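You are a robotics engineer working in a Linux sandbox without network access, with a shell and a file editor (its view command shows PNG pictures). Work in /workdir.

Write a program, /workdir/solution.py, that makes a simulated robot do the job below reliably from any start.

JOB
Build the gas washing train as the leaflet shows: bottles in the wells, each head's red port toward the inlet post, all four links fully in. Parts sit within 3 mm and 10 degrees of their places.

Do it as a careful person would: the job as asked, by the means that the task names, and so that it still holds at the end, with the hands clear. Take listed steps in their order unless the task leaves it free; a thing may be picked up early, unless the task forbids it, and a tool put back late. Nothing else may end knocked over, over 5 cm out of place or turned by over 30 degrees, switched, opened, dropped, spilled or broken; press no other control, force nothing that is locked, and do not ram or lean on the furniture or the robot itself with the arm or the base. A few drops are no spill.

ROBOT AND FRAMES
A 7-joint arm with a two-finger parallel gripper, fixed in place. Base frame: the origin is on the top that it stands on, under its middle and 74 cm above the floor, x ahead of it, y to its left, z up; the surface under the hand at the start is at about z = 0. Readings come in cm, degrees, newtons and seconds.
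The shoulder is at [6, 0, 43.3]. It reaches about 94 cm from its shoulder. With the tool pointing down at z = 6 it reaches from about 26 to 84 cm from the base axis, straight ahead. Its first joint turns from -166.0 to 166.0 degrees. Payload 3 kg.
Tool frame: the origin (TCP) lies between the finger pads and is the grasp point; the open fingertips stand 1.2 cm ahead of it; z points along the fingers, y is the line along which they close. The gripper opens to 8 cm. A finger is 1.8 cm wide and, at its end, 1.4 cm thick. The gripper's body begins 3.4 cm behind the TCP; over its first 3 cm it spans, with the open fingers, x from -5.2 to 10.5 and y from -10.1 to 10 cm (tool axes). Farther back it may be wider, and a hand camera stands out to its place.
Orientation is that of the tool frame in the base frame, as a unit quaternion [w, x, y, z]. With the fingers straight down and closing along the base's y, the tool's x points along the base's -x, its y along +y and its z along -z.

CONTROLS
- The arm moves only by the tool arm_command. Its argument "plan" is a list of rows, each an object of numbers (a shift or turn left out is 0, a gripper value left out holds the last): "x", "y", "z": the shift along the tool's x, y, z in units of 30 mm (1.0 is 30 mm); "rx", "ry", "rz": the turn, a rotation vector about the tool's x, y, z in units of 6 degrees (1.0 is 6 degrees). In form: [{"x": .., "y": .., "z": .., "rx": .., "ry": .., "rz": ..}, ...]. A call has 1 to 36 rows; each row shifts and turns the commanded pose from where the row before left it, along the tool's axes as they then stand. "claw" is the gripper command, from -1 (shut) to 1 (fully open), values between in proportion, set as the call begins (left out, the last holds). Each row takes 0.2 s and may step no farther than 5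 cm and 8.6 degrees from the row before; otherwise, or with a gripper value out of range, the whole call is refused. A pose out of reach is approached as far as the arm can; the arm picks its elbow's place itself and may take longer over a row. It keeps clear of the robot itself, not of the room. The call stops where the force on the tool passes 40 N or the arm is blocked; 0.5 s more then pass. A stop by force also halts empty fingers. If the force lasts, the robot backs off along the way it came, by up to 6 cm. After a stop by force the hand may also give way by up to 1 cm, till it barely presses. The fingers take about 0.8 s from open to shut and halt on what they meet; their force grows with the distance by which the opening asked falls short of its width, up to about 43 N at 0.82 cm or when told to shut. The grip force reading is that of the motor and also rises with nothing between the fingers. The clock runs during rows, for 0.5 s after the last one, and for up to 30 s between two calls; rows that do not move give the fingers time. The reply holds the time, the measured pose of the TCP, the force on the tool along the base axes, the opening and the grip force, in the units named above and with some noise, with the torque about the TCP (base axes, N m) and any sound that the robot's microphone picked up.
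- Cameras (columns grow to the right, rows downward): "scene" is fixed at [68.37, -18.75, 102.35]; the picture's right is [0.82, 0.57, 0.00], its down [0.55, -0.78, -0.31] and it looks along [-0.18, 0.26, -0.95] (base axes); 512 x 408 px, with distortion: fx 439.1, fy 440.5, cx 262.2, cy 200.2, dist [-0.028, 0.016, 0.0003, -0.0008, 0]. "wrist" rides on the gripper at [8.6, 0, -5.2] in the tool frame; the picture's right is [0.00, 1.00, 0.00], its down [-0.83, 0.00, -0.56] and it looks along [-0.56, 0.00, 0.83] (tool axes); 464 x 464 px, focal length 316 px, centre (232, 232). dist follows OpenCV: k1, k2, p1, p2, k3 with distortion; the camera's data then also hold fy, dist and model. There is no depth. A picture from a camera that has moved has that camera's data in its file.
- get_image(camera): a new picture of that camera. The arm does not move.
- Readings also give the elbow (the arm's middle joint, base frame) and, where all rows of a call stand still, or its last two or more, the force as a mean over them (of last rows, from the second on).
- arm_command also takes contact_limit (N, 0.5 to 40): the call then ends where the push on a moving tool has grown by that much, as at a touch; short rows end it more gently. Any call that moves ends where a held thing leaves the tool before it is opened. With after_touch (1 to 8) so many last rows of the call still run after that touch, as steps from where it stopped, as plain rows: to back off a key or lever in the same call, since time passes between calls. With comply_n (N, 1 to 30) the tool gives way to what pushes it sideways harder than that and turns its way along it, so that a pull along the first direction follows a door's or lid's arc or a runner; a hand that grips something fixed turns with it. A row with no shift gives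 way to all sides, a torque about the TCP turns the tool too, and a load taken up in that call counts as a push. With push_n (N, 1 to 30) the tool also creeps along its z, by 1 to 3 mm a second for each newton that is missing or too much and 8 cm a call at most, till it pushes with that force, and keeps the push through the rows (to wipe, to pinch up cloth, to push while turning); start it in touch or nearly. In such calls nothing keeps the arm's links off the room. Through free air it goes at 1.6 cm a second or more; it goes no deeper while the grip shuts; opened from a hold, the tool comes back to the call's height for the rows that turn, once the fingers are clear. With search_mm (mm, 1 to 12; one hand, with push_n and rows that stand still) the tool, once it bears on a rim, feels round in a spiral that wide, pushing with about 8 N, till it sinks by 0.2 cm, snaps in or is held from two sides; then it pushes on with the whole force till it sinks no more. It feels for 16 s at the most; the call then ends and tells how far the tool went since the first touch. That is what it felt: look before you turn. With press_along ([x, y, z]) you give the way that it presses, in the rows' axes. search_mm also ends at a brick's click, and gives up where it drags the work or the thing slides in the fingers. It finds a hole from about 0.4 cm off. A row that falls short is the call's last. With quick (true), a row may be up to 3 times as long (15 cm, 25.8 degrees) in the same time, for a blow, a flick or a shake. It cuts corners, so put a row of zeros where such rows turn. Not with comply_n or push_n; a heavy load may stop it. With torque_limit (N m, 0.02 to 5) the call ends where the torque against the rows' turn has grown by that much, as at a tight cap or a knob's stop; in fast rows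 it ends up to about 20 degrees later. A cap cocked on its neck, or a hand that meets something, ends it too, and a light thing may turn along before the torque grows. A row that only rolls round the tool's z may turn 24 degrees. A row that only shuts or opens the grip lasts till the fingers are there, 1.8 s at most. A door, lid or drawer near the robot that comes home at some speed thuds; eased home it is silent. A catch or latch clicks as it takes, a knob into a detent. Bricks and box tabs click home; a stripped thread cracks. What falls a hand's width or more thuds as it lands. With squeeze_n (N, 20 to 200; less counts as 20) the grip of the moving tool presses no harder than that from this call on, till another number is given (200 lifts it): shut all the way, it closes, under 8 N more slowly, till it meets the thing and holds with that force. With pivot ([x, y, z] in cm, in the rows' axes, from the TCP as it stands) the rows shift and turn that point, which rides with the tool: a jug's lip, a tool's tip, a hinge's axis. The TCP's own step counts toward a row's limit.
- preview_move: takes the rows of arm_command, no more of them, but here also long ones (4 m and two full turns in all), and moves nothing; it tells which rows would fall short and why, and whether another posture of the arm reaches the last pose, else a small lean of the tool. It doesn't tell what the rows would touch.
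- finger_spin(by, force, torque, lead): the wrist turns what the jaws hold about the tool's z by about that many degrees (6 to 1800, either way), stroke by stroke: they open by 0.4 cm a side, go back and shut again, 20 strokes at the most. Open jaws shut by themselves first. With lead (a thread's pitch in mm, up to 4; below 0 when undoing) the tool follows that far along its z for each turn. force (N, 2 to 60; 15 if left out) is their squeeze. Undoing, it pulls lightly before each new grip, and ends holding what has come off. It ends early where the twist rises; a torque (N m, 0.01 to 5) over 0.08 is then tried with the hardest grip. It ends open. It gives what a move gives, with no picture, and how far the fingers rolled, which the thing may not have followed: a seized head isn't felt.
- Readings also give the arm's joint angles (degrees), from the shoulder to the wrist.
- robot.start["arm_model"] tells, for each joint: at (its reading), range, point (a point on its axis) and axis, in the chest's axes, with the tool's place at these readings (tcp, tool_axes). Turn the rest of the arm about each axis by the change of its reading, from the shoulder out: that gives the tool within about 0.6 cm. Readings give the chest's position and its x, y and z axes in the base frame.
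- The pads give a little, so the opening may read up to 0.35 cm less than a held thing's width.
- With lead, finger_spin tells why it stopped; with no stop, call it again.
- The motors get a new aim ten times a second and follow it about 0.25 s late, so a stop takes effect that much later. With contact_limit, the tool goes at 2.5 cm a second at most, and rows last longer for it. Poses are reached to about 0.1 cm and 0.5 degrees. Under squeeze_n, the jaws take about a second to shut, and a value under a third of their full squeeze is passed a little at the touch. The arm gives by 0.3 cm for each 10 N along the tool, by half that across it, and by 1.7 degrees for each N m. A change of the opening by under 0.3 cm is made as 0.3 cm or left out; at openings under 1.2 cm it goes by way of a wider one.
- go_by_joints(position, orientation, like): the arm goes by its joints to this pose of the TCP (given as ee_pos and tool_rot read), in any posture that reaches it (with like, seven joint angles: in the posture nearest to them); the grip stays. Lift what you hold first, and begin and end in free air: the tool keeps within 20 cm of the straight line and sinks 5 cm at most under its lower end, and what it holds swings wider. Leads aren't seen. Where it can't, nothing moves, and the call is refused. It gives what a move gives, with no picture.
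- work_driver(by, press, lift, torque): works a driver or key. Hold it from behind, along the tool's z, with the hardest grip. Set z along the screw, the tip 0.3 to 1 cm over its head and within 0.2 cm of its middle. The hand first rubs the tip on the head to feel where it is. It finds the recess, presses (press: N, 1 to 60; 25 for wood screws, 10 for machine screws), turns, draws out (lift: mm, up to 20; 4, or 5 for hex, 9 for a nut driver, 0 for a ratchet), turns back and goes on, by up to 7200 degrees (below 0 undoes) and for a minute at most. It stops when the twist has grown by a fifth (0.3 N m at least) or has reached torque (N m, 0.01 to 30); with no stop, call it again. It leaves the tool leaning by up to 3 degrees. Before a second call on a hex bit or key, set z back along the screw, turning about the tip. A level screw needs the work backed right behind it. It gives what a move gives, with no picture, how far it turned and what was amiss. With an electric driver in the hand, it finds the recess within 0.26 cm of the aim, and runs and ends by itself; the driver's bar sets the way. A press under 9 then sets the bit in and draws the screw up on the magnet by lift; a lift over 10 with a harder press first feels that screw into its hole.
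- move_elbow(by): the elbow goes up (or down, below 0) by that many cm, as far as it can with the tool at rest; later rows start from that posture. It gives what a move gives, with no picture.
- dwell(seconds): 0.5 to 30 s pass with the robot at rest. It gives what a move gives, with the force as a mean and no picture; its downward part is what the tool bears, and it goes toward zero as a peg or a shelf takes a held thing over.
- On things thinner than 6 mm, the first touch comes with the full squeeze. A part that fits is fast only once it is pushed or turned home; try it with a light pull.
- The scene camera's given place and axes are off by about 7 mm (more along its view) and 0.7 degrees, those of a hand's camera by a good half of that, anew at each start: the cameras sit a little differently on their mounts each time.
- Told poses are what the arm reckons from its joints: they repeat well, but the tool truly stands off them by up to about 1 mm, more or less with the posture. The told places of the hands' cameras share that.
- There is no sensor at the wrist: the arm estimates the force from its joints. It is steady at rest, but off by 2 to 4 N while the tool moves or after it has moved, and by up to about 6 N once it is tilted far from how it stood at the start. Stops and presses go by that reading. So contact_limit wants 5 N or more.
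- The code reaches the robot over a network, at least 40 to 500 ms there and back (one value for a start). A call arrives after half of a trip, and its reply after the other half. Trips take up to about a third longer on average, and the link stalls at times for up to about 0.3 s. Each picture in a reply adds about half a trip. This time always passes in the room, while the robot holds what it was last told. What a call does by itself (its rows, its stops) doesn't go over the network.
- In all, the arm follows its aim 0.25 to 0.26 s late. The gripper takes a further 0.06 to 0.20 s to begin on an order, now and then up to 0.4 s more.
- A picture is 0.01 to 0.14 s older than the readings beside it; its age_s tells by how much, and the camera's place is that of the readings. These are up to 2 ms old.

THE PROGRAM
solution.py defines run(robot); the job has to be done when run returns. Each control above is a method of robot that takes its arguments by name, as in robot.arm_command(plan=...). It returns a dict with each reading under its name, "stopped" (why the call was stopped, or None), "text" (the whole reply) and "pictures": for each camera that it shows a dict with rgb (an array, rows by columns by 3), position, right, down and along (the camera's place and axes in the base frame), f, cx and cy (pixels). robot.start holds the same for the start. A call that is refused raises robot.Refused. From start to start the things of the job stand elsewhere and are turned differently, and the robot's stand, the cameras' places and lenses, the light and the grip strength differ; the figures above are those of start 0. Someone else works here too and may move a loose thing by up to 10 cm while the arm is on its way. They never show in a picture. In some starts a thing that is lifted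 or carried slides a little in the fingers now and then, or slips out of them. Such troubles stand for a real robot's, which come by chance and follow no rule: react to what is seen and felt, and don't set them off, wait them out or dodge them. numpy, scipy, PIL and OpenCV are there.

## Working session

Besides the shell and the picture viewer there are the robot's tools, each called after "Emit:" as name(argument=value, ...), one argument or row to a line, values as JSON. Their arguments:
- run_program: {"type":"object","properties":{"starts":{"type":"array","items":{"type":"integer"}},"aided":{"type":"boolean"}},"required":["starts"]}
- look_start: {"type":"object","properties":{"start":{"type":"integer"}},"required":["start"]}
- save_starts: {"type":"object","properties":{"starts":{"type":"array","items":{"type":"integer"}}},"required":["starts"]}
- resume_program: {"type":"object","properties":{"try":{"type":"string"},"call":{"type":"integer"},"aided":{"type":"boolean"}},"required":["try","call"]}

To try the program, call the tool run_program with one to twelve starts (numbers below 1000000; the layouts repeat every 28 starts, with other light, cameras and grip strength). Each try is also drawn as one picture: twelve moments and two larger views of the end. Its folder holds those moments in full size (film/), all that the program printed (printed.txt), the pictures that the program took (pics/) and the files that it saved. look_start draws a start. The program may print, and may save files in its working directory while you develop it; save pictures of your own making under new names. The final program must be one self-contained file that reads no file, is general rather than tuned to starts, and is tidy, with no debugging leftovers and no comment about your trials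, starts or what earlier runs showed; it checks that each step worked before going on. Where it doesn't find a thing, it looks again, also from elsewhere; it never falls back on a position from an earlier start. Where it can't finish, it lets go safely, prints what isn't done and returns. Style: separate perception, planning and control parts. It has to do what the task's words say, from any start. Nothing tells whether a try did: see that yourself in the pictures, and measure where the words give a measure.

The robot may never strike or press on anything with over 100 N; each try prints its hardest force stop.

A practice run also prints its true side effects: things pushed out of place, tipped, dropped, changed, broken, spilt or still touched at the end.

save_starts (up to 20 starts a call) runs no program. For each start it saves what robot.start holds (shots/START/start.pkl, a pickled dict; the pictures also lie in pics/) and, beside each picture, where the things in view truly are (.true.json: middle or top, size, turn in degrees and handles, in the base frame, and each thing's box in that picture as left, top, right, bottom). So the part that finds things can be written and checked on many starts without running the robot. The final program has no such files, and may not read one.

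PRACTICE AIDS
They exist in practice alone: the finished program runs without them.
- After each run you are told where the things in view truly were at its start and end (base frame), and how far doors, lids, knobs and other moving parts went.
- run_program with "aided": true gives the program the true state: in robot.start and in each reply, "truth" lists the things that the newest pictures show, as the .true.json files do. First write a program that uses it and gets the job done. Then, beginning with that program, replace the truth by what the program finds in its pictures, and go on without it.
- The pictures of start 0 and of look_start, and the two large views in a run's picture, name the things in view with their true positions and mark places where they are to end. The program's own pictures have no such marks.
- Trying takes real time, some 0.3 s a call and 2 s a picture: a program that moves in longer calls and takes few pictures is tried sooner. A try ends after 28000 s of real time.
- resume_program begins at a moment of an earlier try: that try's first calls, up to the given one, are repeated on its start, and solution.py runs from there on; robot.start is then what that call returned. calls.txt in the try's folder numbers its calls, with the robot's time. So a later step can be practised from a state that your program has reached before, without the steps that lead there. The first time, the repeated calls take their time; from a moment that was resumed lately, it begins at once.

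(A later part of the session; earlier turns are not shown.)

```bash
cd /workdir && cat src/a1_model.py src/a2_solids.py
```

```text
"""Builds the gas washing train: bottles into the wells, heads onto the bottles, links into the ports.

Lengths are in cm, angles in degrees, poses are 4 x 4 matrices in the base frame.
The file has four parts: the model of the kit, perception, planning and control.
"""
import copy
import itertools
from dataclasses import dataclass, replace

import cv2
import numpy as np
from scipy.ndimage import correlate1d, map_coordinates
from scipy.optimize import least_squares
from scipy.spatial.transform import Rotation

# ======================================================================================
# Model: frames and the dimensions of the kit
# ======================================================================================

UP = np.array([0.0, 0.0, 1.0])
STAGES = ("bottle", "head", "link")

# Kit frame: on the table under the second well, x along the wells away from the inlet post.
BOARD_TOP, BOARD_MIDDLE, BOARD_HALF = 1.0, (0.0, -3.0), (31.0, 14.5)
BLOCK_TOP, BLOCK_HALF = 5.2, (13.6, 3.3)
POST_X, WELL_X, WELL_FLOOR, WELL_RADIUS = -11.2, (-5.6, 0.0, 5.6, 11.2), 2.2, 1.73
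TRAIN_TOP, PORT_OFFSET, PORT_DEPTH = 12.8, 0.9, 1.2
STRIP_Y, STRIP_TOP, STRIP_HALF = -12.5, 2.15, (14.2, 1.1)
STRIP_HOLES, STRIP_HOLE_RADIUS = (-12.7, -8.9, -5.5, -1.7, 1.7, 5.5, 8.9, 12.7), 0.35
RACK_X, RACK_Y, RACK_TOP, RACK_HALF = 23.5, (-12.3, -6.1, 0.1, 6.3), 9.4, (2.3, 12.2)

# Bottle frame: in the middle of its foot, z toward the mouth.
BOTTLE_RADIUS, BOTTLE_HEIGHT, BAND_Z, BAND_WIDTH = 1.6, 8.6, 7.62, 0.55
# Head frame: in the middle of its top face, z up, the red port toward -x.
HEAD_RADIUS, HEAD_HEIGHT, HEAD_LENGTH, RED_RADIUS, PORT_RADIUS = 1.7, 2.0, 9.0, 0.73, 0.45
PLUG_RADIUS, PLUG_END, TUBE_RADIUS = 1.3, 3.3, 0.25
# Link frame: midway between the tips of its legs, x along the bridge, z toward the blue grip.
LEG_X, LEG_RADIUS, LEG_LENGTH = 1.9, 0.3, 2.9
GRIP_Z, GRIP_HALF, GRIP_ROUNDING = 3.6, np.array([1.06, 0.64, 0.89]), 0.16

# The leaflet leans backward. Its frame: in the middle of its lower edge, y toward its back.
LEAFLET_WIDTH, LEAFLET_LENGTH, LEAFLET_SLOPE, LEAFLET_HEIGHT = 42.0, 29.7, 62.0, 26.5
LEAFLET_PRINTS = ((-15.9, 10.25), (-14.2, 9.65), (-12.5, 8.95), (-10.85, 8.35), (-8.15, 13.6), (-3.15, 11.9),
                  (-1.0, 11.0), (1.15, 10.2), (3.3, 9.4), (10.2, 6.85), (12.6, 6.85), (15.0, 6.85), (17.4, 6.85))


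def unit(v):
    v = np.asarray(v, float)
    return v / np.maximum(np.linalg.norm(v, axis=-1, keepdims=True), 1e-9)


def pose(position=(0, 0, 0), axes=None):
    result = np.eye(4)
    result[:3, 3] = position
    if axes is not None:
        result[:3, :3] = axes
    return result


def shift(x=0.0, y=0.0, z=0.0):
    return pose((x, y, z))


def turn(axis, degrees):
    i, j = {"x": (1, 2), "y": (2, 0), "z": (0, 1)}[axis]
    result = np.eye(4)
    result[i, i] = result[j, j] = np.cos(np.radians(degrees))
    result[j, i] = np.sin(np.radians(degrees))
    result[i, j] = -result[j, i]
    return result


def nudge(six):
    """The pose for a shift and a rotation vector."""
    return pose(six[:3], cv2.Rodrigues(np.radians(np.asarray(six[3:6], float)))[0])


def inverse(frame):
    return pose(-frame[:3, :3].T @ frame[:3, 3], frame[:3, :3].T)


def carry(frame, points):
    """Points of a frame, expressed in its parent."""
    return np.asarray(points, float) @ frame[:3, :3].T + frame[:3, 3]


def moved(frame, vector):
    return pose(vector) @ frame


def frame_along(position, z):
    """A frame with the given z axis and a level y axis."""
    z = unit(z)
    y = np.cross(UP, z)
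    y = unit(y) if np.linalg.norm(y) > 1e-4 else np.array([0.0, 1.0, 0.0])
    return pose(position, np.c_[np.cross(y, z), y, z])


def angle_between(a, b):
    return np.degrees(np.arccos(np.clip(unit(a) @ unit(b), -1, 1)))


def pose_gap(a, b):
    """Distance and angle between two poses."""
    cosine = (np.trace(a[:3, :3].T @ b[:3, :3]) - 1) / 2
    return np.linalg.norm(a[:3, 3] - b[:3, 3]), np.degrees(np.arccos(np.clip(cosine, -1, 1)))


def heading(vector):
    return np.degrees(np.arctan2(vector[1], vector[0]))


def circle(radius, count=32, centre=(0, 0, 0)):
    angles = np.linspace(0, 2 * np.pi, count, endpoint=False)
    return np.c_[radius * np.cos(angles), radius * np.sin(angles), np.zeros(count)] + centre


@dataclass(eq=False)
class Part:
    kind: str
    pose: np.ndarray
    level: bool = False  # it is known to stand or lie on something level
    seated: bool = False
    moves: int = 0

    @property
    def mark(self):
        """The middle of its coloured feature."""
        return carry(self.pose, [0, 0, {"bottle": BAND_Z, "head": 0.0, "link": GRIP_Z}[self.kind]])

    @property
    def tilt(self):
        return angle_between(self.pose[:3, 2], UP)

    @property
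    def upright(self):
        return self.tilt < 20


class Trouble(Exception):
    """A step did not work out; the scene has to be looked at again."""


@dataclass
class Solid:
    """A box, or a cylinder round its frame's z axis. Upright parts can stand in a holed one."""
    frame: np.ndarray
    half: np.ndarray
    round: bool = False
    holed: bool = False
    floor: bool = False

    def distance(self, points):
        local = np.abs((points - self.frame[:3, 3]) @ self.frame[:3, :3])
        if self.round:
            excess = np.stack([np.hypot(local[..., 0], local[..., 1]), local[..., 2]], -1) - self.half[1:]
        else:
            excess = local - self.half
        return np.linalg.norm(np.maximum(excess, 0), axis=-1) + np.minimum(excess.max(-1), 0)

    def hides(self, eye, points):
        """Which points it hides from the eye."""
        half = self.half * ([0.9, 0.9, 1] if self.round else 1) - 0.08
        start = (eye - self.frame[:3, 3]) @ self.frame[:3, :3]
        way = (points - eye) @ self.frame[:3, :3] + 1e-9
        first, second = (-half - start) / way, (half - start) / way
        enter, leave = np.minimum(first, second).max(-1), np.maximum(first, second).min(-1)
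        return (enter < leave) & (enter > 0) & (enter < 1 - 0.3 / np.linalg.norm(way, axis=-1))

    def surface(self, spacing):
        """Points on its surface."""
        steps = [np.linspace(-h, h, int(np.ceil(2 * h / spacing)) + 1) for h in self.half]
        if self.round:
            count = max(6, int(2 * np.pi * self.half[0] / spacing))
            rings = [circle(self.half[0], count, (0, 0, z)) for z in steps[2]]
            return carry(self.frame, np.concatenate(rings + [[[0, 0, -self.half[2]], [0, 0, self.half[2]]]]))
        grid = np.stack(np.meshgrid(*steps), -1).reshape(-1, 3)
        return carry(self.frame, grid[(np.abs(grid) > self.half - 1e-6).any(1)])


def box(frame, x, y, z, **marks):
    """The box that spans the ranges x, y and z of a frame."""
    spans = np.array([x, y, z], float)
    return Solid(frame @ pose(spans.mean(1)), np.abs(spans[:, 1] - spans[:, 0]) / 2, **marks)


def cylinder(frame, x, y, z, radius, **marks):
    return Solid(frame @ shift(x, y, np.mean(z)), np.array([radius, radius, abs(z[1] - z[0]) / 2]), True, **marks)


def span(middle, half):
    return middle - half, middle + half


def part_solids(kind, frame):
    if kind == "bottle":
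        return [cylinder(frame, 0, 0, (0, BOTTLE_HEIGHT), BOTTLE_RADIUS, holed=True)]
    if kind == "head":
        return [cylinder(frame, 0, 0, (-HEAD_HEIGHT, 0), HEAD_RADIUS, holed=True),
                cylinder(frame, 0, 0, (-PLUG_END, -HEAD_HEIGHT), PLUG_RADIUS),
                cylinder(frame, -PORT_OFFSET, 0, (-HEAD_LENGTH, -PLUG_END), TUBE_RADIUS)]
    legs = [cylinder(frame, x, 0, (0, GRIP_Z), LEG_RADIUS) for x in (-LEG_X, LEG_X)]
    bridge = box(frame, span(0, LEG_X), span(0, LEG_RADIUS), span(GRIP_Z, LEG_RADIUS))
    return legs + [bridge, Solid(frame @ shift(z=GRIP_Z), GRIP_HALF)]


def stand_solids():
    base = np.eye(4)
    return [box(base, (-22, 14.5), (-13.5, 23), (6.3, 10.3)), cylinder(base, 3, 0, (0, 7), 10.0),
            cylinder(base, 5, 0, (10, 24), 8.5), cylinder(base, 6, 0, (24, 50), 8.0),
            cylinder(base, -17, 18, (10, 140), 4.5)]


def kit_solids(kit):
    rack_y = np.mean(RACK_Y)
    sides = [box(kit, span(RACK_X, RACK_HALF[0]), span(rack_y + s * (RACK_HALF[1] - 0.3), 0.3), (1, RACK_TOP))
             for s in (-1, 1)]
    return sides + [
        box(kit, (-200, 200), (-200, 200), (-50, 0), floor=True),
        box(kit, span(BOARD_MIDDLE[0], BOARD_HALF[0]), span(BOARD_MIDDLE[1], BOARD_HALF[1]), (-1, BOARD_TOP),
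            floor=True),
        box(kit, span(0, BLOCK_HALF[0]), span(0, BLOCK_HALF[1]), (0, BLOCK_TOP), holed=True),
        box(kit, span(0, STRIP_HALF[0]), span(STRIP_Y, STRIP_HALF[1]), (0, STRIP_TOP), holed=True),
        box(kit, span(RACK_X, RACK_HALF[0]), span(rack_y, RACK_HALF[1]), (RACK_TOP - 0.7, RACK_TOP), holed=True),
        cylinder(kit, POST_X, 0, (BLOCK_TOP, TRAIN_TOP), HEAD_RADIUS, holed=True),
        box(kit, (POST_X - 3.5, POST_X), span(0, 0.6), (6.3, 8.5))]


def room_solids(kit):
    """The walls behind and beside the kit and the shelf over the back of the table, each with a wide margin."""
    return [box(kit, (-200, 200), (46, 200), (-50, 200)), box(kit, (62, 200), (-200, 200), (-50, 200)),
            box(kit, (-200, 200), (18, 200), (64, 200))]


def leaflet_solids(leaflet):
    """The sheet, with the room behind it where its prop stands."""
    sheet = leaflet @ turn("x", LEAFLET_SLOPE)
    return [box(sheet, span(0, LEAFLET_WIDTH / 2 + 0.3), (-8, LEAFLET_LENGTH + 0.5), (-17, 0.1))]


class Scene:
    """What is known of the table: the kit's frame, the leaflet's frame and the loose parts."""

    def __init__(self):
        self.kit, self.leaflet, self.parts = None, None, []

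    def of_kind(self, kind, seated=None):
        return [p for p in self.parts if p.kind == kind and seated in (None, p.seated)]

    def fixtures(self):
        if self.kit is None:
            return stand_solids() + [box(np.eye(4), (-200, 200), (-200, 200), (-1, LEAFLET_HEIGHT))]
        solids = stand_solids() + room_solids(self.kit) + kit_solids(self.kit)
        if self.leaflet is None:
            return solids + [box(self.kit, (-35, 40), (16, 60), (0, LEAFLET_HEIGHT))]
        return solids + leaflet_solids(self.leaflet)

    def solids(self, without=()):
        loose = [s for p in self.parts if p not in without for s in part_solids(p.kind, p.pose)]
        return self.fixtures() + loose

    def loose_solids(self, without=()):
        return [s for p in self.parts if p not in without and not p.seated for s in part_solids(p.kind, p.pose)]

    def screens(self, without=()):
        """The solids that can hide a part from the camera."""
        return self.solids(without=[*without, *self.of_kind("bottle"), *self.of_kind("link")])

    def seat(self, kind, index):
        """The pose of a part in the finished train."""
        if kind == "bottle":
            return self.kit @ shift(WELL_X[index], 0, WELL_FLOOR)
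        if kind == "head":
            return self.kit @ shift(WELL_X[index], 0, TRAIN_TOP)
        return self.kit @ shift(WELL_X[index] - PORT_OFFSET - LEG_X, 0, TRAIN_TOP - PORT_DEPTH)

    def seat_of(self, part):
        """The index of the seat that a part is in, or None."""
        for index in range(4):
            seat = self.seat(part.kind, index)
            if np.linalg.norm(part.mark - Part(part.kind, seat).mark) < 0.6 and part.tilt < 10:
                yaw = angle_between(part.pose[:3, 0], seat[:3, 0])
                if {"bottle": 0, "head": yaw, "link": min(yaw, 180 - yaw)}[part.kind] < 9:
                    return index
        return None

    def open_seats(self, kind):
        return sorted(set(range(4)) - {self.seat_of(part) for part in self.of_kind(kind, seated=True)})

    def seated_at(self, kind, index):
        return next(part for part in self.of_kind(kind, seated=True) if self.seat_of(part) == index)

    def head_sites(self):
        """Where a head can stand: in the rack, or on a bottle in a well."""
        rack = [self.kit @ shift(RACK_X, y, RACK_TOP + HEAD_HEIGHT) for y in RACK_Y]
        return rack + [self.seat("head", index) for index in range(4)]

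    def missing(self):
        return [kind for kind in STAGES if len(self.of_kind(kind)) < 4]

    def is_near(self, point):
        """Whether a point is on or round the board, where a part may be."""
        return (np.abs(carry(inverse(self.kit), point)[:2] - BOARD_MIDDLE) < np.add(BOARD_HALF, 20)).all()

    def finished_train(self):
        return [s for kind in STAGES for index in range(4) for s in part_solids(kind, self.seat(kind, index))]
```

```bash
cd /workdir && cat src/b1_view.py src/b2_fit.py
```

```text
# ======================================================================================
# Perception
# ======================================================================================


def camera_pose(picture):
    axes = Rotation.from_matrix(np.c_[picture["right"], picture["down"], picture["along"]])
    return pose(picture["position"], axes.as_matrix())


class View:
    """A picture, its camera, and the colour channels that the searches use."""

    def __init__(self, picture, told=None):
        self.told = camera_pose(picture) if told is None else told
        self.correct(np.zeros(6))
        self.focal = np.array([picture["f"], picture.get("fy", picture["f"])])
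        self.centre = np.array([picture["cx"], picture["cy"]])
        self.distortion = picture.get("dist")
        rgb = cv2.GaussianBlur(np.asarray(picture["rgb"], np.float32), (0, 0), 0.6)
        self.size = np.array(rgb.shape[1::-1])
        bright = rgb[rgb.mean(2) > np.percentile(rgb.mean(2), 70)]
        tint = np.median(bright / bright.mean(1, keepdims=True), axis=0)
        red, green, blue = cv2.split(rgb / tint.astype(np.float32))
        self.grey = np.log((red + green + blue) / 3 + 12)
        self.light = (red + green + blue) / 3 / np.median(bright)
        self.blue_mask = np.clip(6 * (blue - np.maximum(red, green)) / (blue + 25) - 0.4, 0, 1)
        self.red_mask = np.clip(6 * (red - np.maximum(green, blue)) / (red + 25) - 0.5, 0, 1)
        self.blue_edge = (blue - (red + green) / 2) / np.median(bright)
        self.red_edge = (red - (green + blue) / 2) / np.median(bright)
        self.busy = np.clip(np.hypot(*np.gradient(self.grey)), 0, 0.08) / 0.08
        self.hidden = np.zeros(self.grey.shape, np.uint8)

    def correct(self, error):
        """Applies the camera's error on its mount: a shift and a turn in its own axes."""
        self.pose = self.told @ nudge(error)
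        self.eye = self.pose[:3, 3]

    def project(self, points, camera=None):
        camera = self.pose if camera is None else camera
        local = (np.asarray(points, float) - camera[:3, 3]) @ camera[:3, :3]
        flat = local[..., :2] / np.maximum(local[..., 2:], 0.5)
        if self.distortion is not None:
            k1, k2, p1, p2, k3 = self.distortion
            x, y = np.clip(flat[..., 0], -1.2, 1.2), np.clip(flat[..., 1], -1.2, 1.2)
            r = x * x + y * y
            gain = 1 + r * (k1 + r * (k2 + r * k3))
            flat = np.stack([x * gain + 2 * p1 * x * y + p2 * (r + 2 * x * x),
                             y * gain + p1 * (r + 2 * y * y) + 2 * p2 * x * y], -1)
        return np.where(local[..., 2:] > 0.5, flat * self.focal + self.centre, -1000.0)

    def ray(self, pixels):
        flat = (np.asarray(pixels, float) - self.centre) / self.focal
        return unit(np.concatenate([flat, np.ones(flat.shape[:-1] + (1,))], -1) @ self.pose[:3, :3].T)

    def scale(self, point):
        """Pixels per cm at a point."""
        return self.focal[0] / max((point - self.eye) @ self.pose[:3, 2], 1.0)

    def covers(self, pixels):
        return ((pixels > 2) & (pixels < self.size - 3)).all(-1)

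    def shows(self, pixels):
        inside = self.covers(pixels)
        index = np.where(inside[..., None], np.rint(pixels), 0).astype(int)
        return inside & (self.hidden[index[..., 1], index[..., 0]] == 0)

    def sees(self, points, solids):
        """Which points are in the picture with nothing in front of them."""
        result = self.shows(self.project(points))
        for solid in solids:
            result &= ~solid.hides(self.eye, points)
        return result

    def without_fingers(self):
        """The view for what lies between the fingers, which they can't hide."""
        view = copy.copy(self)
        view.hidden = np.zeros_like(self.hidden)
        return view

    def hide(self, points):
        """Marks the convex outline of the points as hidden."""
        cv2.fillConvexPoly(self.hidden, cv2.convexHull(np.rint(self.project(points)).astype(np.int32)), 1)


class HandCamera:
    """Turns pictures from the hand's camera into views that agree with the arm's readings."""

    def __init__(self, picture, tool):
        self.mount = inverse(tool) @ camera_pose(picture)
        self.error = None

    def view(self, picture, position, opening):
        tool = pose(position, camera_pose(picture)[:3, :3] @ self.mount[:3, :3].T)
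        view = View(picture, tool @ self.mount)
        view.tool, slack = tool, 0.5
        if self.error is not None:
            view.correct(self.error)
            slack = 0.1
        for side, (near, far) in itertools.product((-1, 1), ((0, 4), (4, 8))):
            profile = ((-slack, 1.2), (1.4 + slack, 1.2), (-slack, -0.7), (1.5 + slack, -0.7),
                       (0.5 - slack, -0.6), (2.0 + slack, -0.6), (0.8 - slack, -3.4), (2.8 + slack, -2.3))[near:far]
            view.hide(carry(tool, [(x, side * (opening / 2 + y), z + slack)
                                   for x in (-0.95 - slack, 0.95 + slack) for y, z in profile]))
        return view


def sample(image, pixels):
    return map_coordinates(image, [pixels[..., 1], pixels[..., 0]], order=1, mode="nearest")


def evidence(views, images, frames, points):
    """For each frame, the mean of the images at its points, summed over the views."""
    placed = np.asarray(points, float) @ frames[:, :3, :3].transpose(0, 2, 1) + frames[:, None, :3, 3]
    total = np.zeros(len(frames))
    for view, image in zip(views, images):
        pixels = view.project(placed)
        total += (sample(image, pixels) * view.shows(pixels)).mean(1)
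    return total


def frames_around(frame, xs, ys, yaws):
    shifts = np.array([shift(x, y) for x in xs for y in ys])
    return (frame @ shifts[:, None] @ np.array([turn("z", yaw) for yaw in yaws])).reshape(-1, 4, 4)


def spread(image, pixels):
    """The image's bright spots, widened for a coarse search."""
    return cv2.GaussianBlur(cv2.dilate(image, np.ones((3, 3))), (0, 0), pixels)


def find_leaflet(views, kit):
    """The leaflet's frame from the blue links printed on it, or None."""
    prints = carry(turn("x", LEAFLET_SLOPE), np.c_[LEAFLET_PRINTS, np.zeros(len(LEAFLET_PRINTS))])
    frame = kit @ shift(3, 20)
    views = [v for v in views if v.shows(v.project(carry(frame, prints))).any()]
    for extent, step, blur in (((20, 12, 30), (0.7, 0.6, 2.5), 3.0), ((1.2, 1, 4), (0.15, 0.1, 0.5), 1.5)):
        frames = frames_around(frame, *(np.arange(-e, e + 0.01, s) for e, s in zip(extent, step)))
        score = evidence(views, [spread(v.blue_mask, blur) for v in views], frames, prints)
        frame = frames[score.argmax()]
    return frame if score.max() > 0.8 else None


def map_from_above(view, image, xs, ys, z):
    """The image as it would look on the level plane at height z, and where that is in view."""
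    grid = np.stack(np.broadcast_arrays(xs[None, :], ys[:, None], z), -1)
    pixels = view.project(grid)
    return sample(image, pixels).astype(np.float32), view.shows(pixels)


def find_kit(views):
    """The kit's frame to a cm or two: a dark board with a light strip and a row of red ports."""
    cell = 0.5
    xs, ys = np.arange(-30, 125, cell), np.arange(-110, 110, cell)
    contrast, ports, seen = (np.zeros((len(ys), len(xs)), np.float32) for _ in range(3))
    for view in views:
        grey, visible = map_from_above(view, view.grey, xs, ys, 1.5)
        red, red_visible = map_from_above(view, 0.15 * view.red_mask, xs, ys, RACK_TOP + HEAD_HEIGHT)
        contrast += np.clip(grey - cv2.GaussianBlur(grey, (0, 0), 3 / cell), -0.15, 0.15) * visible
        ports += cv2.GaussianBlur(cv2.dilate(red * red_visible, np.ones((3, 3))), (0, 0), 0.6 / cell)
        seen += visible
    contrast, ports = contrast / np.maximum(seen, 1), ports / np.maximum(seen, 1)
    v, u = np.mgrid[-80:81, -80:81] * cell
    best = (-np.inf, None)
    for yaw in range(0, 360, 2):
        x, y = (np.stack([u, v], -1) @ turn("z", yaw)[:2, :2]).transpose(2, 0, 1)
        outside = np.maximum(np.abs(x - BOARD_MIDDLE[0]) - BOARD_HALF[0], np.abs(y - BOARD_MIDDLE[1]) - BOARD_HALF[1])
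        off_strip = np.maximum(np.abs(x) - STRIP_HALF[0], np.abs(y - STRIP_Y) - STRIP_HALF[1])
        dots = sum(np.hypot(x - RACK_X + 0.8, y - rack_y) < 0.6 for rack_y in RACK_Y) * 1.0
        shape = sum(sign * zone / zone.sum() for sign, zone in (
            (1, np.abs(outside - 1) < 0.8), (-1, np.abs(outside + 1) < 0.8),
            (1, off_strip < 0), (-1, np.abs(off_strip - 1.2) < 0.8)))
        score = (cv2.filter2D(contrast, -1, shape.astype(np.float32), borderType=cv2.BORDER_CONSTANT)
                 + cv2.filter2D(ports, -1, (dots / dots.sum()).astype(np.float32), borderType=cv2.BORDER_CONSTANT))
        _, value, _, (column, row) = cv2.minMaxLoc(score)
        if value > best[0]:
            best = (value, shift(xs[column], ys[row]) @ turn("z", yaw))
    return best


@dataclass
class Outline:
    """Points of a model's outline, and where a picture shows that outline."""
    view: View
    points: np.ndarray
    normals: np.ndarray
    pixels: np.ndarray
    sought: int

    def misfit(self, frame, camera=None):
        return ((self.view.project(carry(frame, self.points), camera) - self.pixels) * self.normals).sum(1)


def outline_normals(view, frame, points, tangents, outward):
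    """The pixels of model points, and the outline's outward normals in the picture."""
    pixels = view.project(carry(frame, points))
    along = unit(view.project(carry(frame, points + 0.01 * tangents)) - pixels)
    normals = np.c_[along[:, 1], -along[:, 0]]
    side = ((view.project(carry(frame, points + 0.01 * outward)) - pixels) * normals).sum(1)
    return pixels, normals * np.where(side < 0, -1, 1)[:, None]


def trace_outline(view, image, frame, curve, reach, pattern, least, solids=()):
    """Searches across a curve (points, tangents, outward) for a pattern in the image.

    The pattern is "rise" or "fall" (going outward), "step" (either), or a stripe's width in pixels.
    """
    shown = view.sees(carry(frame, curve[0]), solids)
    points = curve[0][shown]
    pixels, normals = outline_normals(view, frame, *(column[shown] for column in curve))
    if isinstance(pattern, str):
        kernel = np.array([-0.5, -0.5, 0, 0.5, 0.5]) * (-1 if pattern == "fall" else 1)
    else:
        inner, outer = 2 * int(max(pattern, 2)) + 1, 4 + int(pattern / 3)
        kernel = np.r_[np.full(outer, -0.5 / outer), np.full(inner, 1 / inner), np.full(outer, -0.5 / outer)]
    steps, rim = int(2 * reach), len(kernel) // 2
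    offsets = np.arange(-steps - rim, steps + rim + 1) / 2
    profile = sample(image, pixels[:, None] + normals[:, None] * offsets[None, :, None])
    response, offsets = correlate1d(profile, kernel, axis=1)[:, rim:-rim], offsets[rim:-rim]
    if pattern == "step":
        response = np.abs(response)
    best = (response * (1 - 0.4 * (offsets / reach) ** 2)).argmax(1).clip(1, len(offsets) - 2)
    before, peak, after = (response[np.arange(len(best)), best + i] for i in (-1, 0, 1))
    fine = offsets[best] + 0.5 * np.clip((after - before) / np.maximum(4 * peak - 2 * (before + after), 1e-6), -1, 1)
    found = peak > least
    return Outline(view, points[found], normals[found], (pixels + normals * fine[:, None])[found], len(points))


def ring(radius, centre=(0, 0, 0), count=24):
    spokes = circle(1.0, count)
    return spokes * radius + centre, np.cross(UP, spokes), spokes


def joined(curves):
    return tuple(np.concatenate(column) for column in zip(*curves))


def flanks(view, frame, radius, heights, x=0.0):
    """The two straight sides of the outline of a cylinder along the frame's z."""
    eye = (carry(inverse(frame), view.eye) - [x, 0, 0]) * [1, 1, 0]
    cosine = min(radius / max(np.linalg.norm(eye), 1e-6), 1.0)
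    curves = []
    for side in (-1, 1):
        out = unit(eye) * cosine + side * np.cross(UP, unit(eye)) * np.sqrt(1 - cosine ** 2)
        points = np.outer(heights, UP) + out * radius + [x, 0, 0]
        curves.append((points, np.tile(UP, (len(points), 1)), np.tile(out, (len(points), 1))))
    return joined(curves)


def fit_pose(frame, tracer, reaches, freedom, pivot):
    """Fits a frame to the outlines that tracer(frame, reach) finds, for each reach in turn.

    freedom: how far the frame is expected to be off along and about the axes of the frame `pivot`.
    """
    back, freedom = inverse(pivot) @ frame, np.asarray(freedom, float)
    free, values = np.flatnonzero(freedom), np.zeros(6)

    def placed(x):
        values[free] = x
        return pivot @ nudge(values) @ back

    def misfit(x):
        candidate = placed(x)
        return np.concatenate([o.misfit(candidate) for o in outlines] + [x / freedom[free]])

    x, outlines = np.zeros(len(free)), []
    for reach in reaches:
        outlines = tracer(frame, reach)
        if sum(len(o.points) for o in outlines) < 8:
            break
        for _ in range(3):
            errors = misfit(x)
            slopes = np.array([(misfit(x + step) - errors) / step.sum() for step in np.diag(freedom[free] * 1e-3)]).T
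            weights = 1 / np.sqrt(1 + (errors / max(0.7, reach / 3)) ** 2)
            weights[-len(free):] = 1
            x = x - np.linalg.lstsq(slopes * weights[:, None], errors * weights, rcond=None)[0]
        frame = placed(x)
    return frame


def kit_outlines(view, kit, reach):
    """The strip's holes, the wells and the inlet post's top in a picture."""
    holes = joined([ring(STRIP_HOLE_RADIUS, (x, STRIP_Y, STRIP_TOP), 12) for x in STRIP_HOLES])
    wells = joined([ring(WELL_RADIUS, (x, 0, BLOCK_TOP), 16) for x in WELL_X])
    return [trace_outline(view, view.light, kit, holes, reach, "rise", 0.08),
            trace_outline(view, view.light, kit, wells, reach, "step", 0.025),
            trace_outline(view, view.light, kit, top_rim(view, kit, (POST_X, 0, TRAIN_TOP)), reach, "fall", 0.08)]


def top_rim(view, frame, centre):
    """The far half of a head's top edge, which stands out against what lies behind it."""
    points, tangents, spokes = ring(HEAD_RADIUS - 0.02, centre - 0.04 * UP, 36)
    far = (unit(carry(inverse(frame), view.eye) - points) * spokes).sum(1) < 0
    return points[far], tangents[far], spokes[far]


def match_strip(view, kit):
    """The kit's frame as this picture alone puts the strip's holes, or None if it shows too few."""
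    holes = np.array([(x, STRIP_Y, STRIP_TOP) for x in STRIP_HOLES])
    holes = holes[view.shows(view.project(carry(kit, holes)))]
    if len(holes) < 4:
        return None
    steps = np.arange(-1.4, 1.41, 0.1)
    frames = [kit @ shift(x, y + STRIP_Y) @ turn("z", yaw) @ shift(y=-STRIP_Y)
              for x in steps for y in steps for yaw in np.arange(-2, 2.1, 0.5)]
    probe = holes[:, None] + np.r_[[[0, 0, 0]], circle(0.65, 6)]
    grey = sample(view.grey, view.project(np.array([carry(frame, probe) for frame in frames])))
    depth = np.clip(grey[..., 1:].min(-1) - grey[..., 0], 0, 1.2).sum(1)
    return frames[depth.argmax()] if depth.max() > 1.5 else None


def calibrate(views, kit):
    """Fits the kit's frame and the error of the hand camera's mount together, to pictures from many sides."""
    holes = np.array([(x, STRIP_Y, STRIP_TOP) for x in STRIP_HOLES])
    outlines = []
    for view in views:
        matched = match_strip(view, kit)
        if matched is not None:
            pixels = view.project(carry(matched, holes))
            shown = view.shows(pixels)
            outlines += [Outline(view, holes[shown], np.tile(n, (shown.sum(), 1)), pixels[shown], 0) for n in np.eye(2)]
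    if len(outlines) < 6:
        return None, None

    def misfit(x):
        frame, mount = kit @ nudge(x[6:]), nudge(x[:6])
        expected = x / [0.5, 0.5, 0.5, 0.5, 0.5, 0.5, 2, 2, 0.03, 0.01, 0.01, 2]
        return np.concatenate([o.misfit(frame, o.view.told @ mount) for o in outlines] + [expected])

    x = np.zeros(12)
    for reach in (0, 4, 2.5, 2):
        if reach:
            outlines = [o for view in views for o in kit_outlines(view, kit @ nudge(x[6:]), reach)]
        x = least_squares(misfit, x, loss="cauchy", f_scale=0.6 if reach else 3.0).x
        for view in views:
            view.correct(x[:6])
    return kit @ nudge(x[6:] * [1, 1, 1, 0, 0, 1]), x[:6]
```

```bash
cd /workdir && cat src/b3_parts.py
```

```text
# How far a fit lets a part be off: along three axes in cm, and about them in degrees.
FREE, LEVEL, SLIDING = (1, 1, 1, 20, 20, 20), (1, 1, 0, 0, 0, 20), (1, 1, 0, 0, 0, 0)
SNUG, HELD, SLIPPED = (0.3, 0.3, 0.3, 2, 2, 5), (0.1, 0.03, 0.1, 0, 0, 0), (0.3, 0.03, 0.3, 0, 5, 0)


def grip_outline(view, frame):
    """The edges of a link's blue grip that form its outline in a view."""
    eye, core = carry(inverse(frame), view.eye) - GRIP_Z * UP, GRIP_HALF - GRIP_ROUNDING
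    curves = []
    for along, (a, b) in enumerate(((1, 2), (2, 0), (0, 1))):
        for side_a, side_b in itertools.product((-1, 1), repeat=2):
            if (side_a * eye[a] > core[a]) != (side_b * eye[b] > core[b]):
                points, tangents = np.zeros((5, 3)), np.tile(np.eye(3)[along], (5, 1))
                points[:, along] = np.linspace(-0.85, 0.85, 5) * core[along]
                points[:, a], points[:, b] = side_a * core[a], side_b * core[b]
                out = unit(np.cross(tangents, eye - points))
                out *= np.sign((out * points).sum(1, keepdims=True))
                curves.append((points + GRIP_ROUNDING * out + GRIP_Z * UP, tangents, out))
    return joined(curves)


def leg_lines(view, frame):
    """The middle lines of a link's legs."""
    points = np.array([(x, 0, z) for x in (-LEG_X, LEG_X) for z in np.linspace(0.4, LEG_LENGTH - 0.3, 4)])
    return points, np.tile(UP, (len(points), 1)), unit(np.cross(UP, carry(inverse(frame), view.eye) - points))


def band_line(view, frame):
    """The middle line of a bottle's blue band: its near side, and its far side as seen through the mouth."""
    points, tangents, spokes = ring(BOTTLE_RADIUS, (0, 0, BAND_Z), 36)
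    sight = unit(carry(inverse(frame), view.eye) - points)
    facing = (sight * spokes).sum(1)
    plain = (facing > 0.22) | ((facing < -0.3) & (sight[:, 2] > 0.6))
    return points[plain], tangents[plain], unit(np.cross(tangents, sight))[plain]


def end_edge(view, frame, radius, z, end, x=0.0):
    """The stretch of a cylinder's lower (end = -1) or upper (1) edge that belongs to its outline."""
    points, tangents, spokes = ring(radius, (x, 0, z), 20)
    sight = unit(carry(inverse(frame), view.eye) - points)
    outer = (sight * spokes).sum(1) * np.sign(sight[:, 2] * end) < -0.4
    return points[outer], tangents[outer], spokes[outer]


def side_outline(kind, view, frame):
    """The outline of a part's round pieces, as seen from the side."""
    if kind == "bottle":
        return joined([flanks(view, frame, BOTTLE_RADIUS, np.linspace(0.6, BAND_Z - 1.2, 7)),
                       end_edge(view, frame, BOTTLE_RADIUS, 0, -1), end_edge(view, frame, BOTTLE_RADIUS, BOTTLE_HEIGHT, 1)])
    if kind == "link":
        return joined([end_edge(view, frame, LEG_RADIUS - 0.04, 0, -1, x) for x in (-LEG_X, LEG_X)])
    return joined([flanks(view, frame, HEAD_RADIUS, np.linspace(-1.7, -0.3, 4)),
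                   end_edge(view, frame, PLUG_RADIUS - 0.05, -PLUG_END, -1),
                   flanks(view, frame, TUBE_RADIUS, np.linspace(0.4 - HEAD_LENGTH, -5, 6), -PORT_OFFSET),
                   end_edge(view, frame, TUBE_RADIUS, -HEAD_LENGTH, -1, -PORT_OFFSET)])


def port_outline(view, frame, x, red, reach, solids):
    """The red ring round a port, or the edge of a plain port."""
    if red:
        return trace_outline(view, view.red_edge, frame, ring(RED_RADIUS, (x, 0, 0), 20), reach, "fall", 0.03, solids)
    return trace_outline(view, view.light, frame, ring(PORT_RADIUS, (x, 0, 0), 14), reach, "rise", 0.04, solids)


def side_on(view, frame, least):
    """Whether a view looks across the frame's z axis, by at least that angle."""
    return least < angle_between(view.eye - frame[:3, 3], frame[:3, 2]) < 180 - least


def part_outlines(kind, view, frame, reach, solids):
    """What a view shows of a part: the outline of its coloured mark first, then its other lines."""
    scale = view.scale(Part(kind, frame).mark)
    reach, close = max(2.0, reach * scale), scale > 24

    def trace(image, curve, pattern, least, hiding=()):
        return trace_outline(view, image, frame, curve, reach, pattern, least, [*solids, *hiding])

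    if kind == "link":
        grip = part_solids(kind, frame)[-1:]
        outlines = [trace(view.blue_edge, grip_outline(view, frame), "fall", 0.025)]
        if close:
            outlines.append(trace(view.light, side_outline(kind, view, frame), "step", 0.012, grip))
        elif side_on(view, frame, 25):
            outlines.append(trace(view.busy, leg_lines(view, frame), 2 * LEG_RADIUS * scale + 1, 0.12, grip))
    elif kind == "bottle":
        lean = np.sin(np.radians(angle_between(view.eye - carry(frame, BAND_Z * UP), frame[:3, 2])))
        outlines = [trace(view.blue_edge, band_line(view, frame), 0.8 * BAND_WIDTH * scale * lean, 0.012)]
        if side_on(view, frame, 15 if close else 30):
            outlines.append(trace(view.light, side_outline(kind, view, frame), "step", 0.012))
    else:
        outlines = [trace_outline(view, view.light, frame, top_rim(view, frame, (0, 0, 0)), reach, "fall", 0.04, solids)]
        if angle_between(view.eye - frame[:3, 3], frame[:3, 2]) < 78:
            outlines = [port_outline(view, frame, x, x < 0, reach, solids) for x in (-PORT_OFFSET, PORT_OFFSET)] + outlines
        if close:
            outlines.append(trace(view.light, side_outline(kind, view, frame), "step", 0.012, part_solids(kind, frame)[:1]))
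    return outlines


def fit_part(kind, views, frame, solids, freedom=FREE, reaches=(0.5, 0.25, 0.12), pivot=None):
    """Fits a part's pose to the views. Returns it with its agreement."""
    mark = Part(kind, frame).mark
    views = [v for v in views if v.covers(v.project(mark))]

    def tracer(guess, reach):
        return [o for view in views for o in part_outlines(kind, view, guess, reach, solids)]

    frame = fit_pose(frame, tracer, reaches, freedom, pose(mark) if pivot is None else pivot)
    return frame, agreement(kind, views, frame, solids)


def agreement(kind, views, frame, solids):
    """The shares of a part's mark and of its other lines that the views show where they belong."""
    close, sought = np.zeros(2), np.zeros(2)
    for view in views:
        allowed = 0.7 + 0.04 * view.scale(Part(kind, frame).mark)
        for index, outline in enumerate(part_outlines(kind, view, frame, 0.25, solids)):
            close[min(index, 1)] += (np.abs(outline.misfit(frame)) < allowed).sum()
            sought[min(index, 1)] += outline.sought
    return close / (sought + 4)


def directions(count):
    """Unit vectors spread evenly over the sphere."""
    z = np.linspace(1, -1, count)
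    around = np.arange(count) * np.pi * (3 - np.sqrt(5))
    return np.c_[np.sqrt(1 - z * z) * np.cos(around), np.sqrt(1 - z * z) * np.sin(around), z]


def unrest(kind, frames, solids):
    """How far a part would stick in the solids or float above them, for each frame."""
    points = np.concatenate([s.surface(2.2) for s in part_solids(kind, np.eye(4))])
    placed = points @ frames[:, :3, :3].transpose(0, 2, 1) + frames[:, None, :3, 3]
    upright = frames[:, 2, 2] > 0.95
    gaps = [s.distance(placed).min(1) for s in solids]
    return np.abs(np.min([np.where(upright & s.holed, np.maximum(g, 0), g) for s, g in zip(solids, gaps)], axis=0))


def leaders(frames, scores, count, apart):
    """The best frames whose z axes are that many degrees apart."""
    kept = []
    for frame in frames[np.argsort(-scores)[:200]]:
        if len(kept) < count and all(angle_between(frame[:3, 2], other[:3, 2]) > apart for other in kept):
            kept.append(frame)
    return kept


def guess_link(views, spot, solids):
    """Likely poses of a link whose grip shows as the spot."""
    point = locate_grip(views, spot, solids) if spot.thickness > 0.28 * spot.length else None
    if point is None:
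        return []
    views = [v for v in views if v.sees(point, solids)]
    spins = np.array([turn("z", yaw) @ shift(z=-GRIP_Z) for yaw in range(0, 180, 15)])
    frames = (np.array([frame_along(point, z) for z in directions(260)])[:, None] @ spins).reshape(-1, 4, 4)
    frames = frames[unrest("link", frames, [s for s in solids if s.distance(point) < 6]) < 0.7]
    if not len(frames):
        return []
    corners = np.array(list(itertools.product((-0.9, 0.9), repeat=3))) * GRIP_HALF + GRIP_Z * UP
    tube = [(x, 0, z) for x in (-LEG_X, LEG_X) for z in (0.3, 1.1, 1.9, 2.7, 3.3)]
    blue = [v.blue_mask for v in views]
    metal = [cv2.GaussianBlur(v.busy * (1 - spread(b, 1.0)), (0, 0), 0.2 * v.scale(point)) for v, b in zip(views, blue)]
    return leaders(frames, evidence(views, blue, frames, corners) + evidence(views, metal, frames, tube), 4, 35)


def guess_bottle(views, spot, solids):
    """Likely poses of a bottle, standing or lying, whose band shows as the spot."""
    guesses = []
    for level in (BOARD_TOP + BAND_Z, BOARD_TOP + BOTTLE_RADIUS + 0.8):
        point = spot.at_height(level)
        near = [v for v in views if v.sees(point, solids)]
        if not near or not 1.2 < spot.length * np.linalg.norm(point - spot.view.eye) < 5.5:
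            continue
        if level > BAND_Z:
            centres = [spot.at_height(floor + BAND_Z) for floor in (0, BOARD_TOP, WELL_FLOOR)]
            steps, axes = np.arange(-1.8, 1.81, 0.2), [np.eye(4)]
        else:
            centres = [spot.at_height(z + 0.8) - 0.8 * UP for z in BOTTLE_RADIUS + np.arange(0, 2.6, 0.5)]
            steps = np.arange(-1.2, 1.21, 0.3)
            axes = [turn("z", yaw) @ turn("y", lean) for yaw in range(0, 180, 15) for lean in (72, 90, 108)]
        places = np.array([pose(centre + (x, y, 0)) for centre in centres for x in steps for y in steps])
        frames = (places[:, None] @ np.array(axes)).reshape(-1, 4, 4)
        bands = [spread(v.blue_mask - cv2.morphologyEx(v.blue_mask, cv2.MORPH_OPEN, disc(0.45 * v.scale(point))), 1.0)
                 for v in near]
        best = frames[evidence(near, bands, frames, circle(BOTTLE_RADIUS, 14)).argmax()]
        if level > BAND_Z:
            guesses.append(best @ shift(z=-BAND_Z))
            continue
        for flip, lean in itertools.product((0, 180), (72, 90)):
            guess = pose(best[:3, 3]) @ turn("z", heading(best[:3, 2]) + flip) @ turn("y", lean) @ shift(z=-BAND_Z)
            guesses += [guess] if guess[2, 3] > 0.3 else []
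    return guesses


def disc(radius):
    return cv2.getStructuringElement(cv2.MORPH_ELLIPSE, (2 * int(np.ceil(radius)) + 1,) * 2)


@dataclass
class Spot:
    """A blue patch in a view; its length and thickness are angles in radians."""
    view: View
    ray: np.ndarray
    length: float
    thickness: float

    def at_height(self, z):
        return self.view.eye + np.multiply.outer((z - self.view.eye[2]) / min(self.ray[2], -0.05), self.ray)

    def belongs_to(self, part):
        miss = np.linalg.norm(np.cross(part.mark - self.view.eye, self.ray))
        return miss < {"link": 1.6, "bottle": 2.0, "head": 0.0}[part.kind]

    def is_print(self, leaflet):
        sheet = inverse(leaflet @ turn("x", LEAFLET_SLOPE))
        eye, ray = carry(sheet, self.view.eye), sheet[:3, :3] @ self.ray
        depth = -eye[2] / min(ray[2], -0.01)
        x, y, _ = eye + depth * ray
        known = np.linalg.norm(np.subtract(LEAFLET_PRINTS, (x, y)), axis=1).min() < 1.3
        return abs(x) < LEAFLET_WIDTH / 2 and 0 < y < LEAFLET_LENGTH and (known or self.length * depth < 2.1)


def blue_spots(view):
    """The blue patches in a view."""
    mask = ((view.blue_mask > 0.25) & (view.hidden == 0)).astype(np.uint8)
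    inside, spots = cv2.distanceTransform(mask, cv2.DIST_L2, 3), []
    count, labels, boxes, _ = cv2.connectedComponentsWithStats(mask)
    for label in range(1, count):
        if boxes[label, cv2.CC_STAT_AREA] >= 14:
            pixels = np.argwhere(labels == label)[:, ::-1]
            middle, sides, _ = cv2.minAreaRect(pixels.astype(np.float32))
            sizes = np.array([max(sides), 2 * inside[pixels[:, 1], pixels[:, 0]].max() - 1]) / view.focal[0]
            spots.append(Spot(view, view.ray(middle), *sizes))
    return spots


def locate_grip(views, spot, solids):
    """Where along a spot's ray the other views show a link's grip as well, or None."""
    points = spot.at_height(np.arange(0.5, TRAIN_TOP + 5, 0.15))
    ranges = np.linalg.norm(points - spot.view.eye, axis=1)
    fitting = (np.abs(spot.thickness * ranges - 1.6) < 0.9) & (np.min([s.distance(points) for s in solids], 0) > 0.35)
    fitting &= np.min([s.distance(points) for s in solids], 0) < 5
    points, score = points[fitting], np.zeros(fitting.sum())
    for view in views if len(points) else ():
        if angle_between(view.eye - points[0], -spot.ray) > 7:
            blue = cv2.GaussianBlur(view.blue_mask, (0, 0), 0.45 * view.scale(points[0]))
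            score += (sample(blue, view.project(points)) - 0.3) * view.sees(points, solids)
    return points[score.argmax()] if len(points) and score.max() > 0.2 else None


def best_fit(kind, views, guesses, solids):
    """The part that the views bear out best, starting from each guess, or None."""
    best, best_score = None, 0.75
    for guess in guesses:
        frame, (mark, lines) = fit_part(kind, views, guess, solids)
        score = mark + 0.5 * lines - 0.5 * max(0, unrest(kind, frame[None], solids)[0] - 0.3)
        if score > best_score:
            best, best_score = Part(kind, frame), score
    return best


def strange_spots(view, scene):
    """The blue patches in a view that neither the known parts nor the leaflet account for."""
    spots = [spot for spot in blue_spots(view) if not any(spot.belongs_to(part) for part in scene.parts)]
    return [spot for spot in spots if scene.leaflet is None or not spot.is_print(scene.leaflet)]


def find_blue_parts(views, scene):
    """The links and bottles that the views show besides the scene's parts, and the spots left unexplained."""
    spots = sorted((s for v in views for s in strange_spots(v, scene)), key=lambda s: -s.length * s.thickness)
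    solids, known = scene.screens(), list(scene.parts)
    for kind, guess in (("link", guess_link), ("bottle", guess_bottle)):
        for spot in spots:
            if not any(spot.belongs_to(part) for part in known):
                part = best_fit(kind, views, guess(views, spot, solids), solids)
                if part and all(np.linalg.norm(part.mark - other.mark) > 1.2 for other in known):
                    known.append(part)
    return known[len(scene.parts):], [s for s in spots if not any(s.belongs_to(part) for part in known)]


def find_head(views, site, solids):
    """The pose of a head that stands upright at about the site, or None."""
    views = [v for v in views if v.sees(site[:3, 3], solids)]
    if not views:
        return None
    steps = np.arange(-1.3, 1.31, 0.1)
    frames = frames_around(pose(site[:3, 3]), steps, steps, [0])
    red = frames[evidence(views, [v.red_mask for v in views], frames, circle(RED_RADIUS - 0.12, 10)).argmax()]
    yaw = heading(site[:3, 3] - red[:3, 3])
    fits = [fit_part("head", views, red @ turn("z", yaw + aside) @ shift(x=PORT_OFFSET), solids, LEVEL, (0.25, 0.12))
            for aside in (0, -18, 18)]
    frame, (mark, lines) = max(fits, key=lambda fit: fit[1].sum())
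    return frame if mark > 0.4 and lines > 0.15 else None


def find_again(part, view, solids):
    """The pose of a part that a view shows at about its known place, or None."""
    if part.kind == "head" and part.upright:
        return find_head([view], part.pose, solids)
    frame, (mark, _) = fit_part(part.kind, [view], part.pose, solids, LEVEL)
    return frame if mark > 0.3 else None


def resting_poses(part, level):
    """The part's pose made exact for each way it can rest on something level; level is the table's height."""
    frame, poses = part.pose, []
    if part.tilt < 14:
        floors = {"bottle": (0, BOARD_TOP, WELL_FLOOR), "link": (0, BOARD_TOP, TRAIN_TOP - PORT_DEPTH),
                  "head": (RACK_TOP + HEAD_HEIGHT, TRAIN_TOP)}[part.kind]
        poses = [shift(*part.mark[:2], level + z) @ turn("z", heading(frame[:3, 0])) for z in floors]
    elif abs(part.tilt - 90) < 14 and (part.kind == "bottle" or part.kind == "link" and abs(frame[2, 1]) > 0.99):
        height, back = (BOTTLE_RADIUS, BAND_Z) if part.kind == "bottle" else (GRIP_HALF[1], GRIP_Z)
        flat = turn("z", heading(frame[:3, 2])) @ turn("y", 90) @ turn("z", -90 * np.sign(frame[2, 1] or 1))
        poses = [shift(*part.mark[:2], level + z + height) @ flat @ shift(z=-back) for z in (0, BOARD_TOP)]
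    return [p for p in poses if abs(Part(part.kind, p).mark[2] - part.mark[2]) < 0.3]


def settle(part, views, scene):
    """Refits a part, knowing that it rests on something level, if the views allow for that."""
    solids = scene.screens(without=[part])
    free = agreement(part.kind, views, part.pose, solids)
    part.level = False
    for guess in resting_poses(part, scene.kit[2, 3]):
        frame, shares = fit_part(part.kind, views, guess, solids, LEVEL, (0.2, 0.12))
        if part.upright or (shares.sum() > free.sum() - 0.15 and unrest(part.kind, frame[None], solids)[0] < 0.15):
            part.pose, part.level = frame, True
    if part.kind == "bottle" and not part.upright:
        part.pose = frame_along(part.pose[:3, 3], part.pose[:3, 2])


def fit_held(kind, view, frame):
    """The pose of a part that the fingers took at the frame, or None. It may have slid or swung between the pads."""
    view = view.without_fingers()
    best, shares = fit_part(kind, [view], frame, [], HELD, pivot=view.tool)
    best_score = shares.sum() + 0.12
    for slide, lean in itertools.product((0, 0.6), (0, -7, 7, -15, 15, -25, 25)):
        guess = moved(view.tool @ turn("y", lean) @ inverse(view.tool) @ frame, -slide * UP)
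        other, agreed = fit_part(kind, [view], guess, [], SLIPPED, pivot=view.tool)
        distance, angle = pose_gap(inverse(frame) @ view.tool, inverse(other) @ view.tool)
        if agreed.sum() > best_score and (distance > 0.3 or angle > 2.5):
            best, shares, best_score = other, agreed, agreed.sum()
    return best if shares[0] > 0.3 else None


def locate_ring(views, point, trace):
    """Where a ring near the point really is, or None. trace(view, frame, reach) finds its outline."""
    def tracer(frame, reach):
        return [trace(view, frame, max(2.0, reach * view.scale(point))) for view in views]

    frame = fit_pose(pose(point), tracer, (0.3, 0.2, 0.1), SLIDING, pose(point))
    close = sum((np.abs(o.misfit(frame)) < 1.2).sum() for o in tracer(frame, 0.15))
    return frame[:3, 3] if close >= 8 * len(views) else None


def locate_port(views, point, red, solids):
    return locate_ring(views, point, lambda view, frame, reach: port_outline(view, frame, 0, red, reach, solids))


def locate_well(views, point, solids):
    return locate_ring(views, point, lambda view, frame, reach: trace_outline(
        view, view.light, frame, ring(WELL_RADIUS, count=32), reach, "step", 0.025, solids))


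def is_gone(part, view, solids):
    """Whether a view looks right at the place of a link's grip or a bottle's band and shows no blue."""
    if part.kind == "link":
        points = part.mark + circle(0.3, 6)
    elif part.kind == "bottle" and side_on(view, part.pose @ shift(z=BAND_Z), 22):
        points = carry(part.pose, band_line(view, part.pose)[0])
    else:
        return False
    if len(points) < 6 or not view.sees(points, solids).all():
        return False
    return sample(spread(view.blue_mask, 1.0), view.project(points)).mean() < 0.08
```

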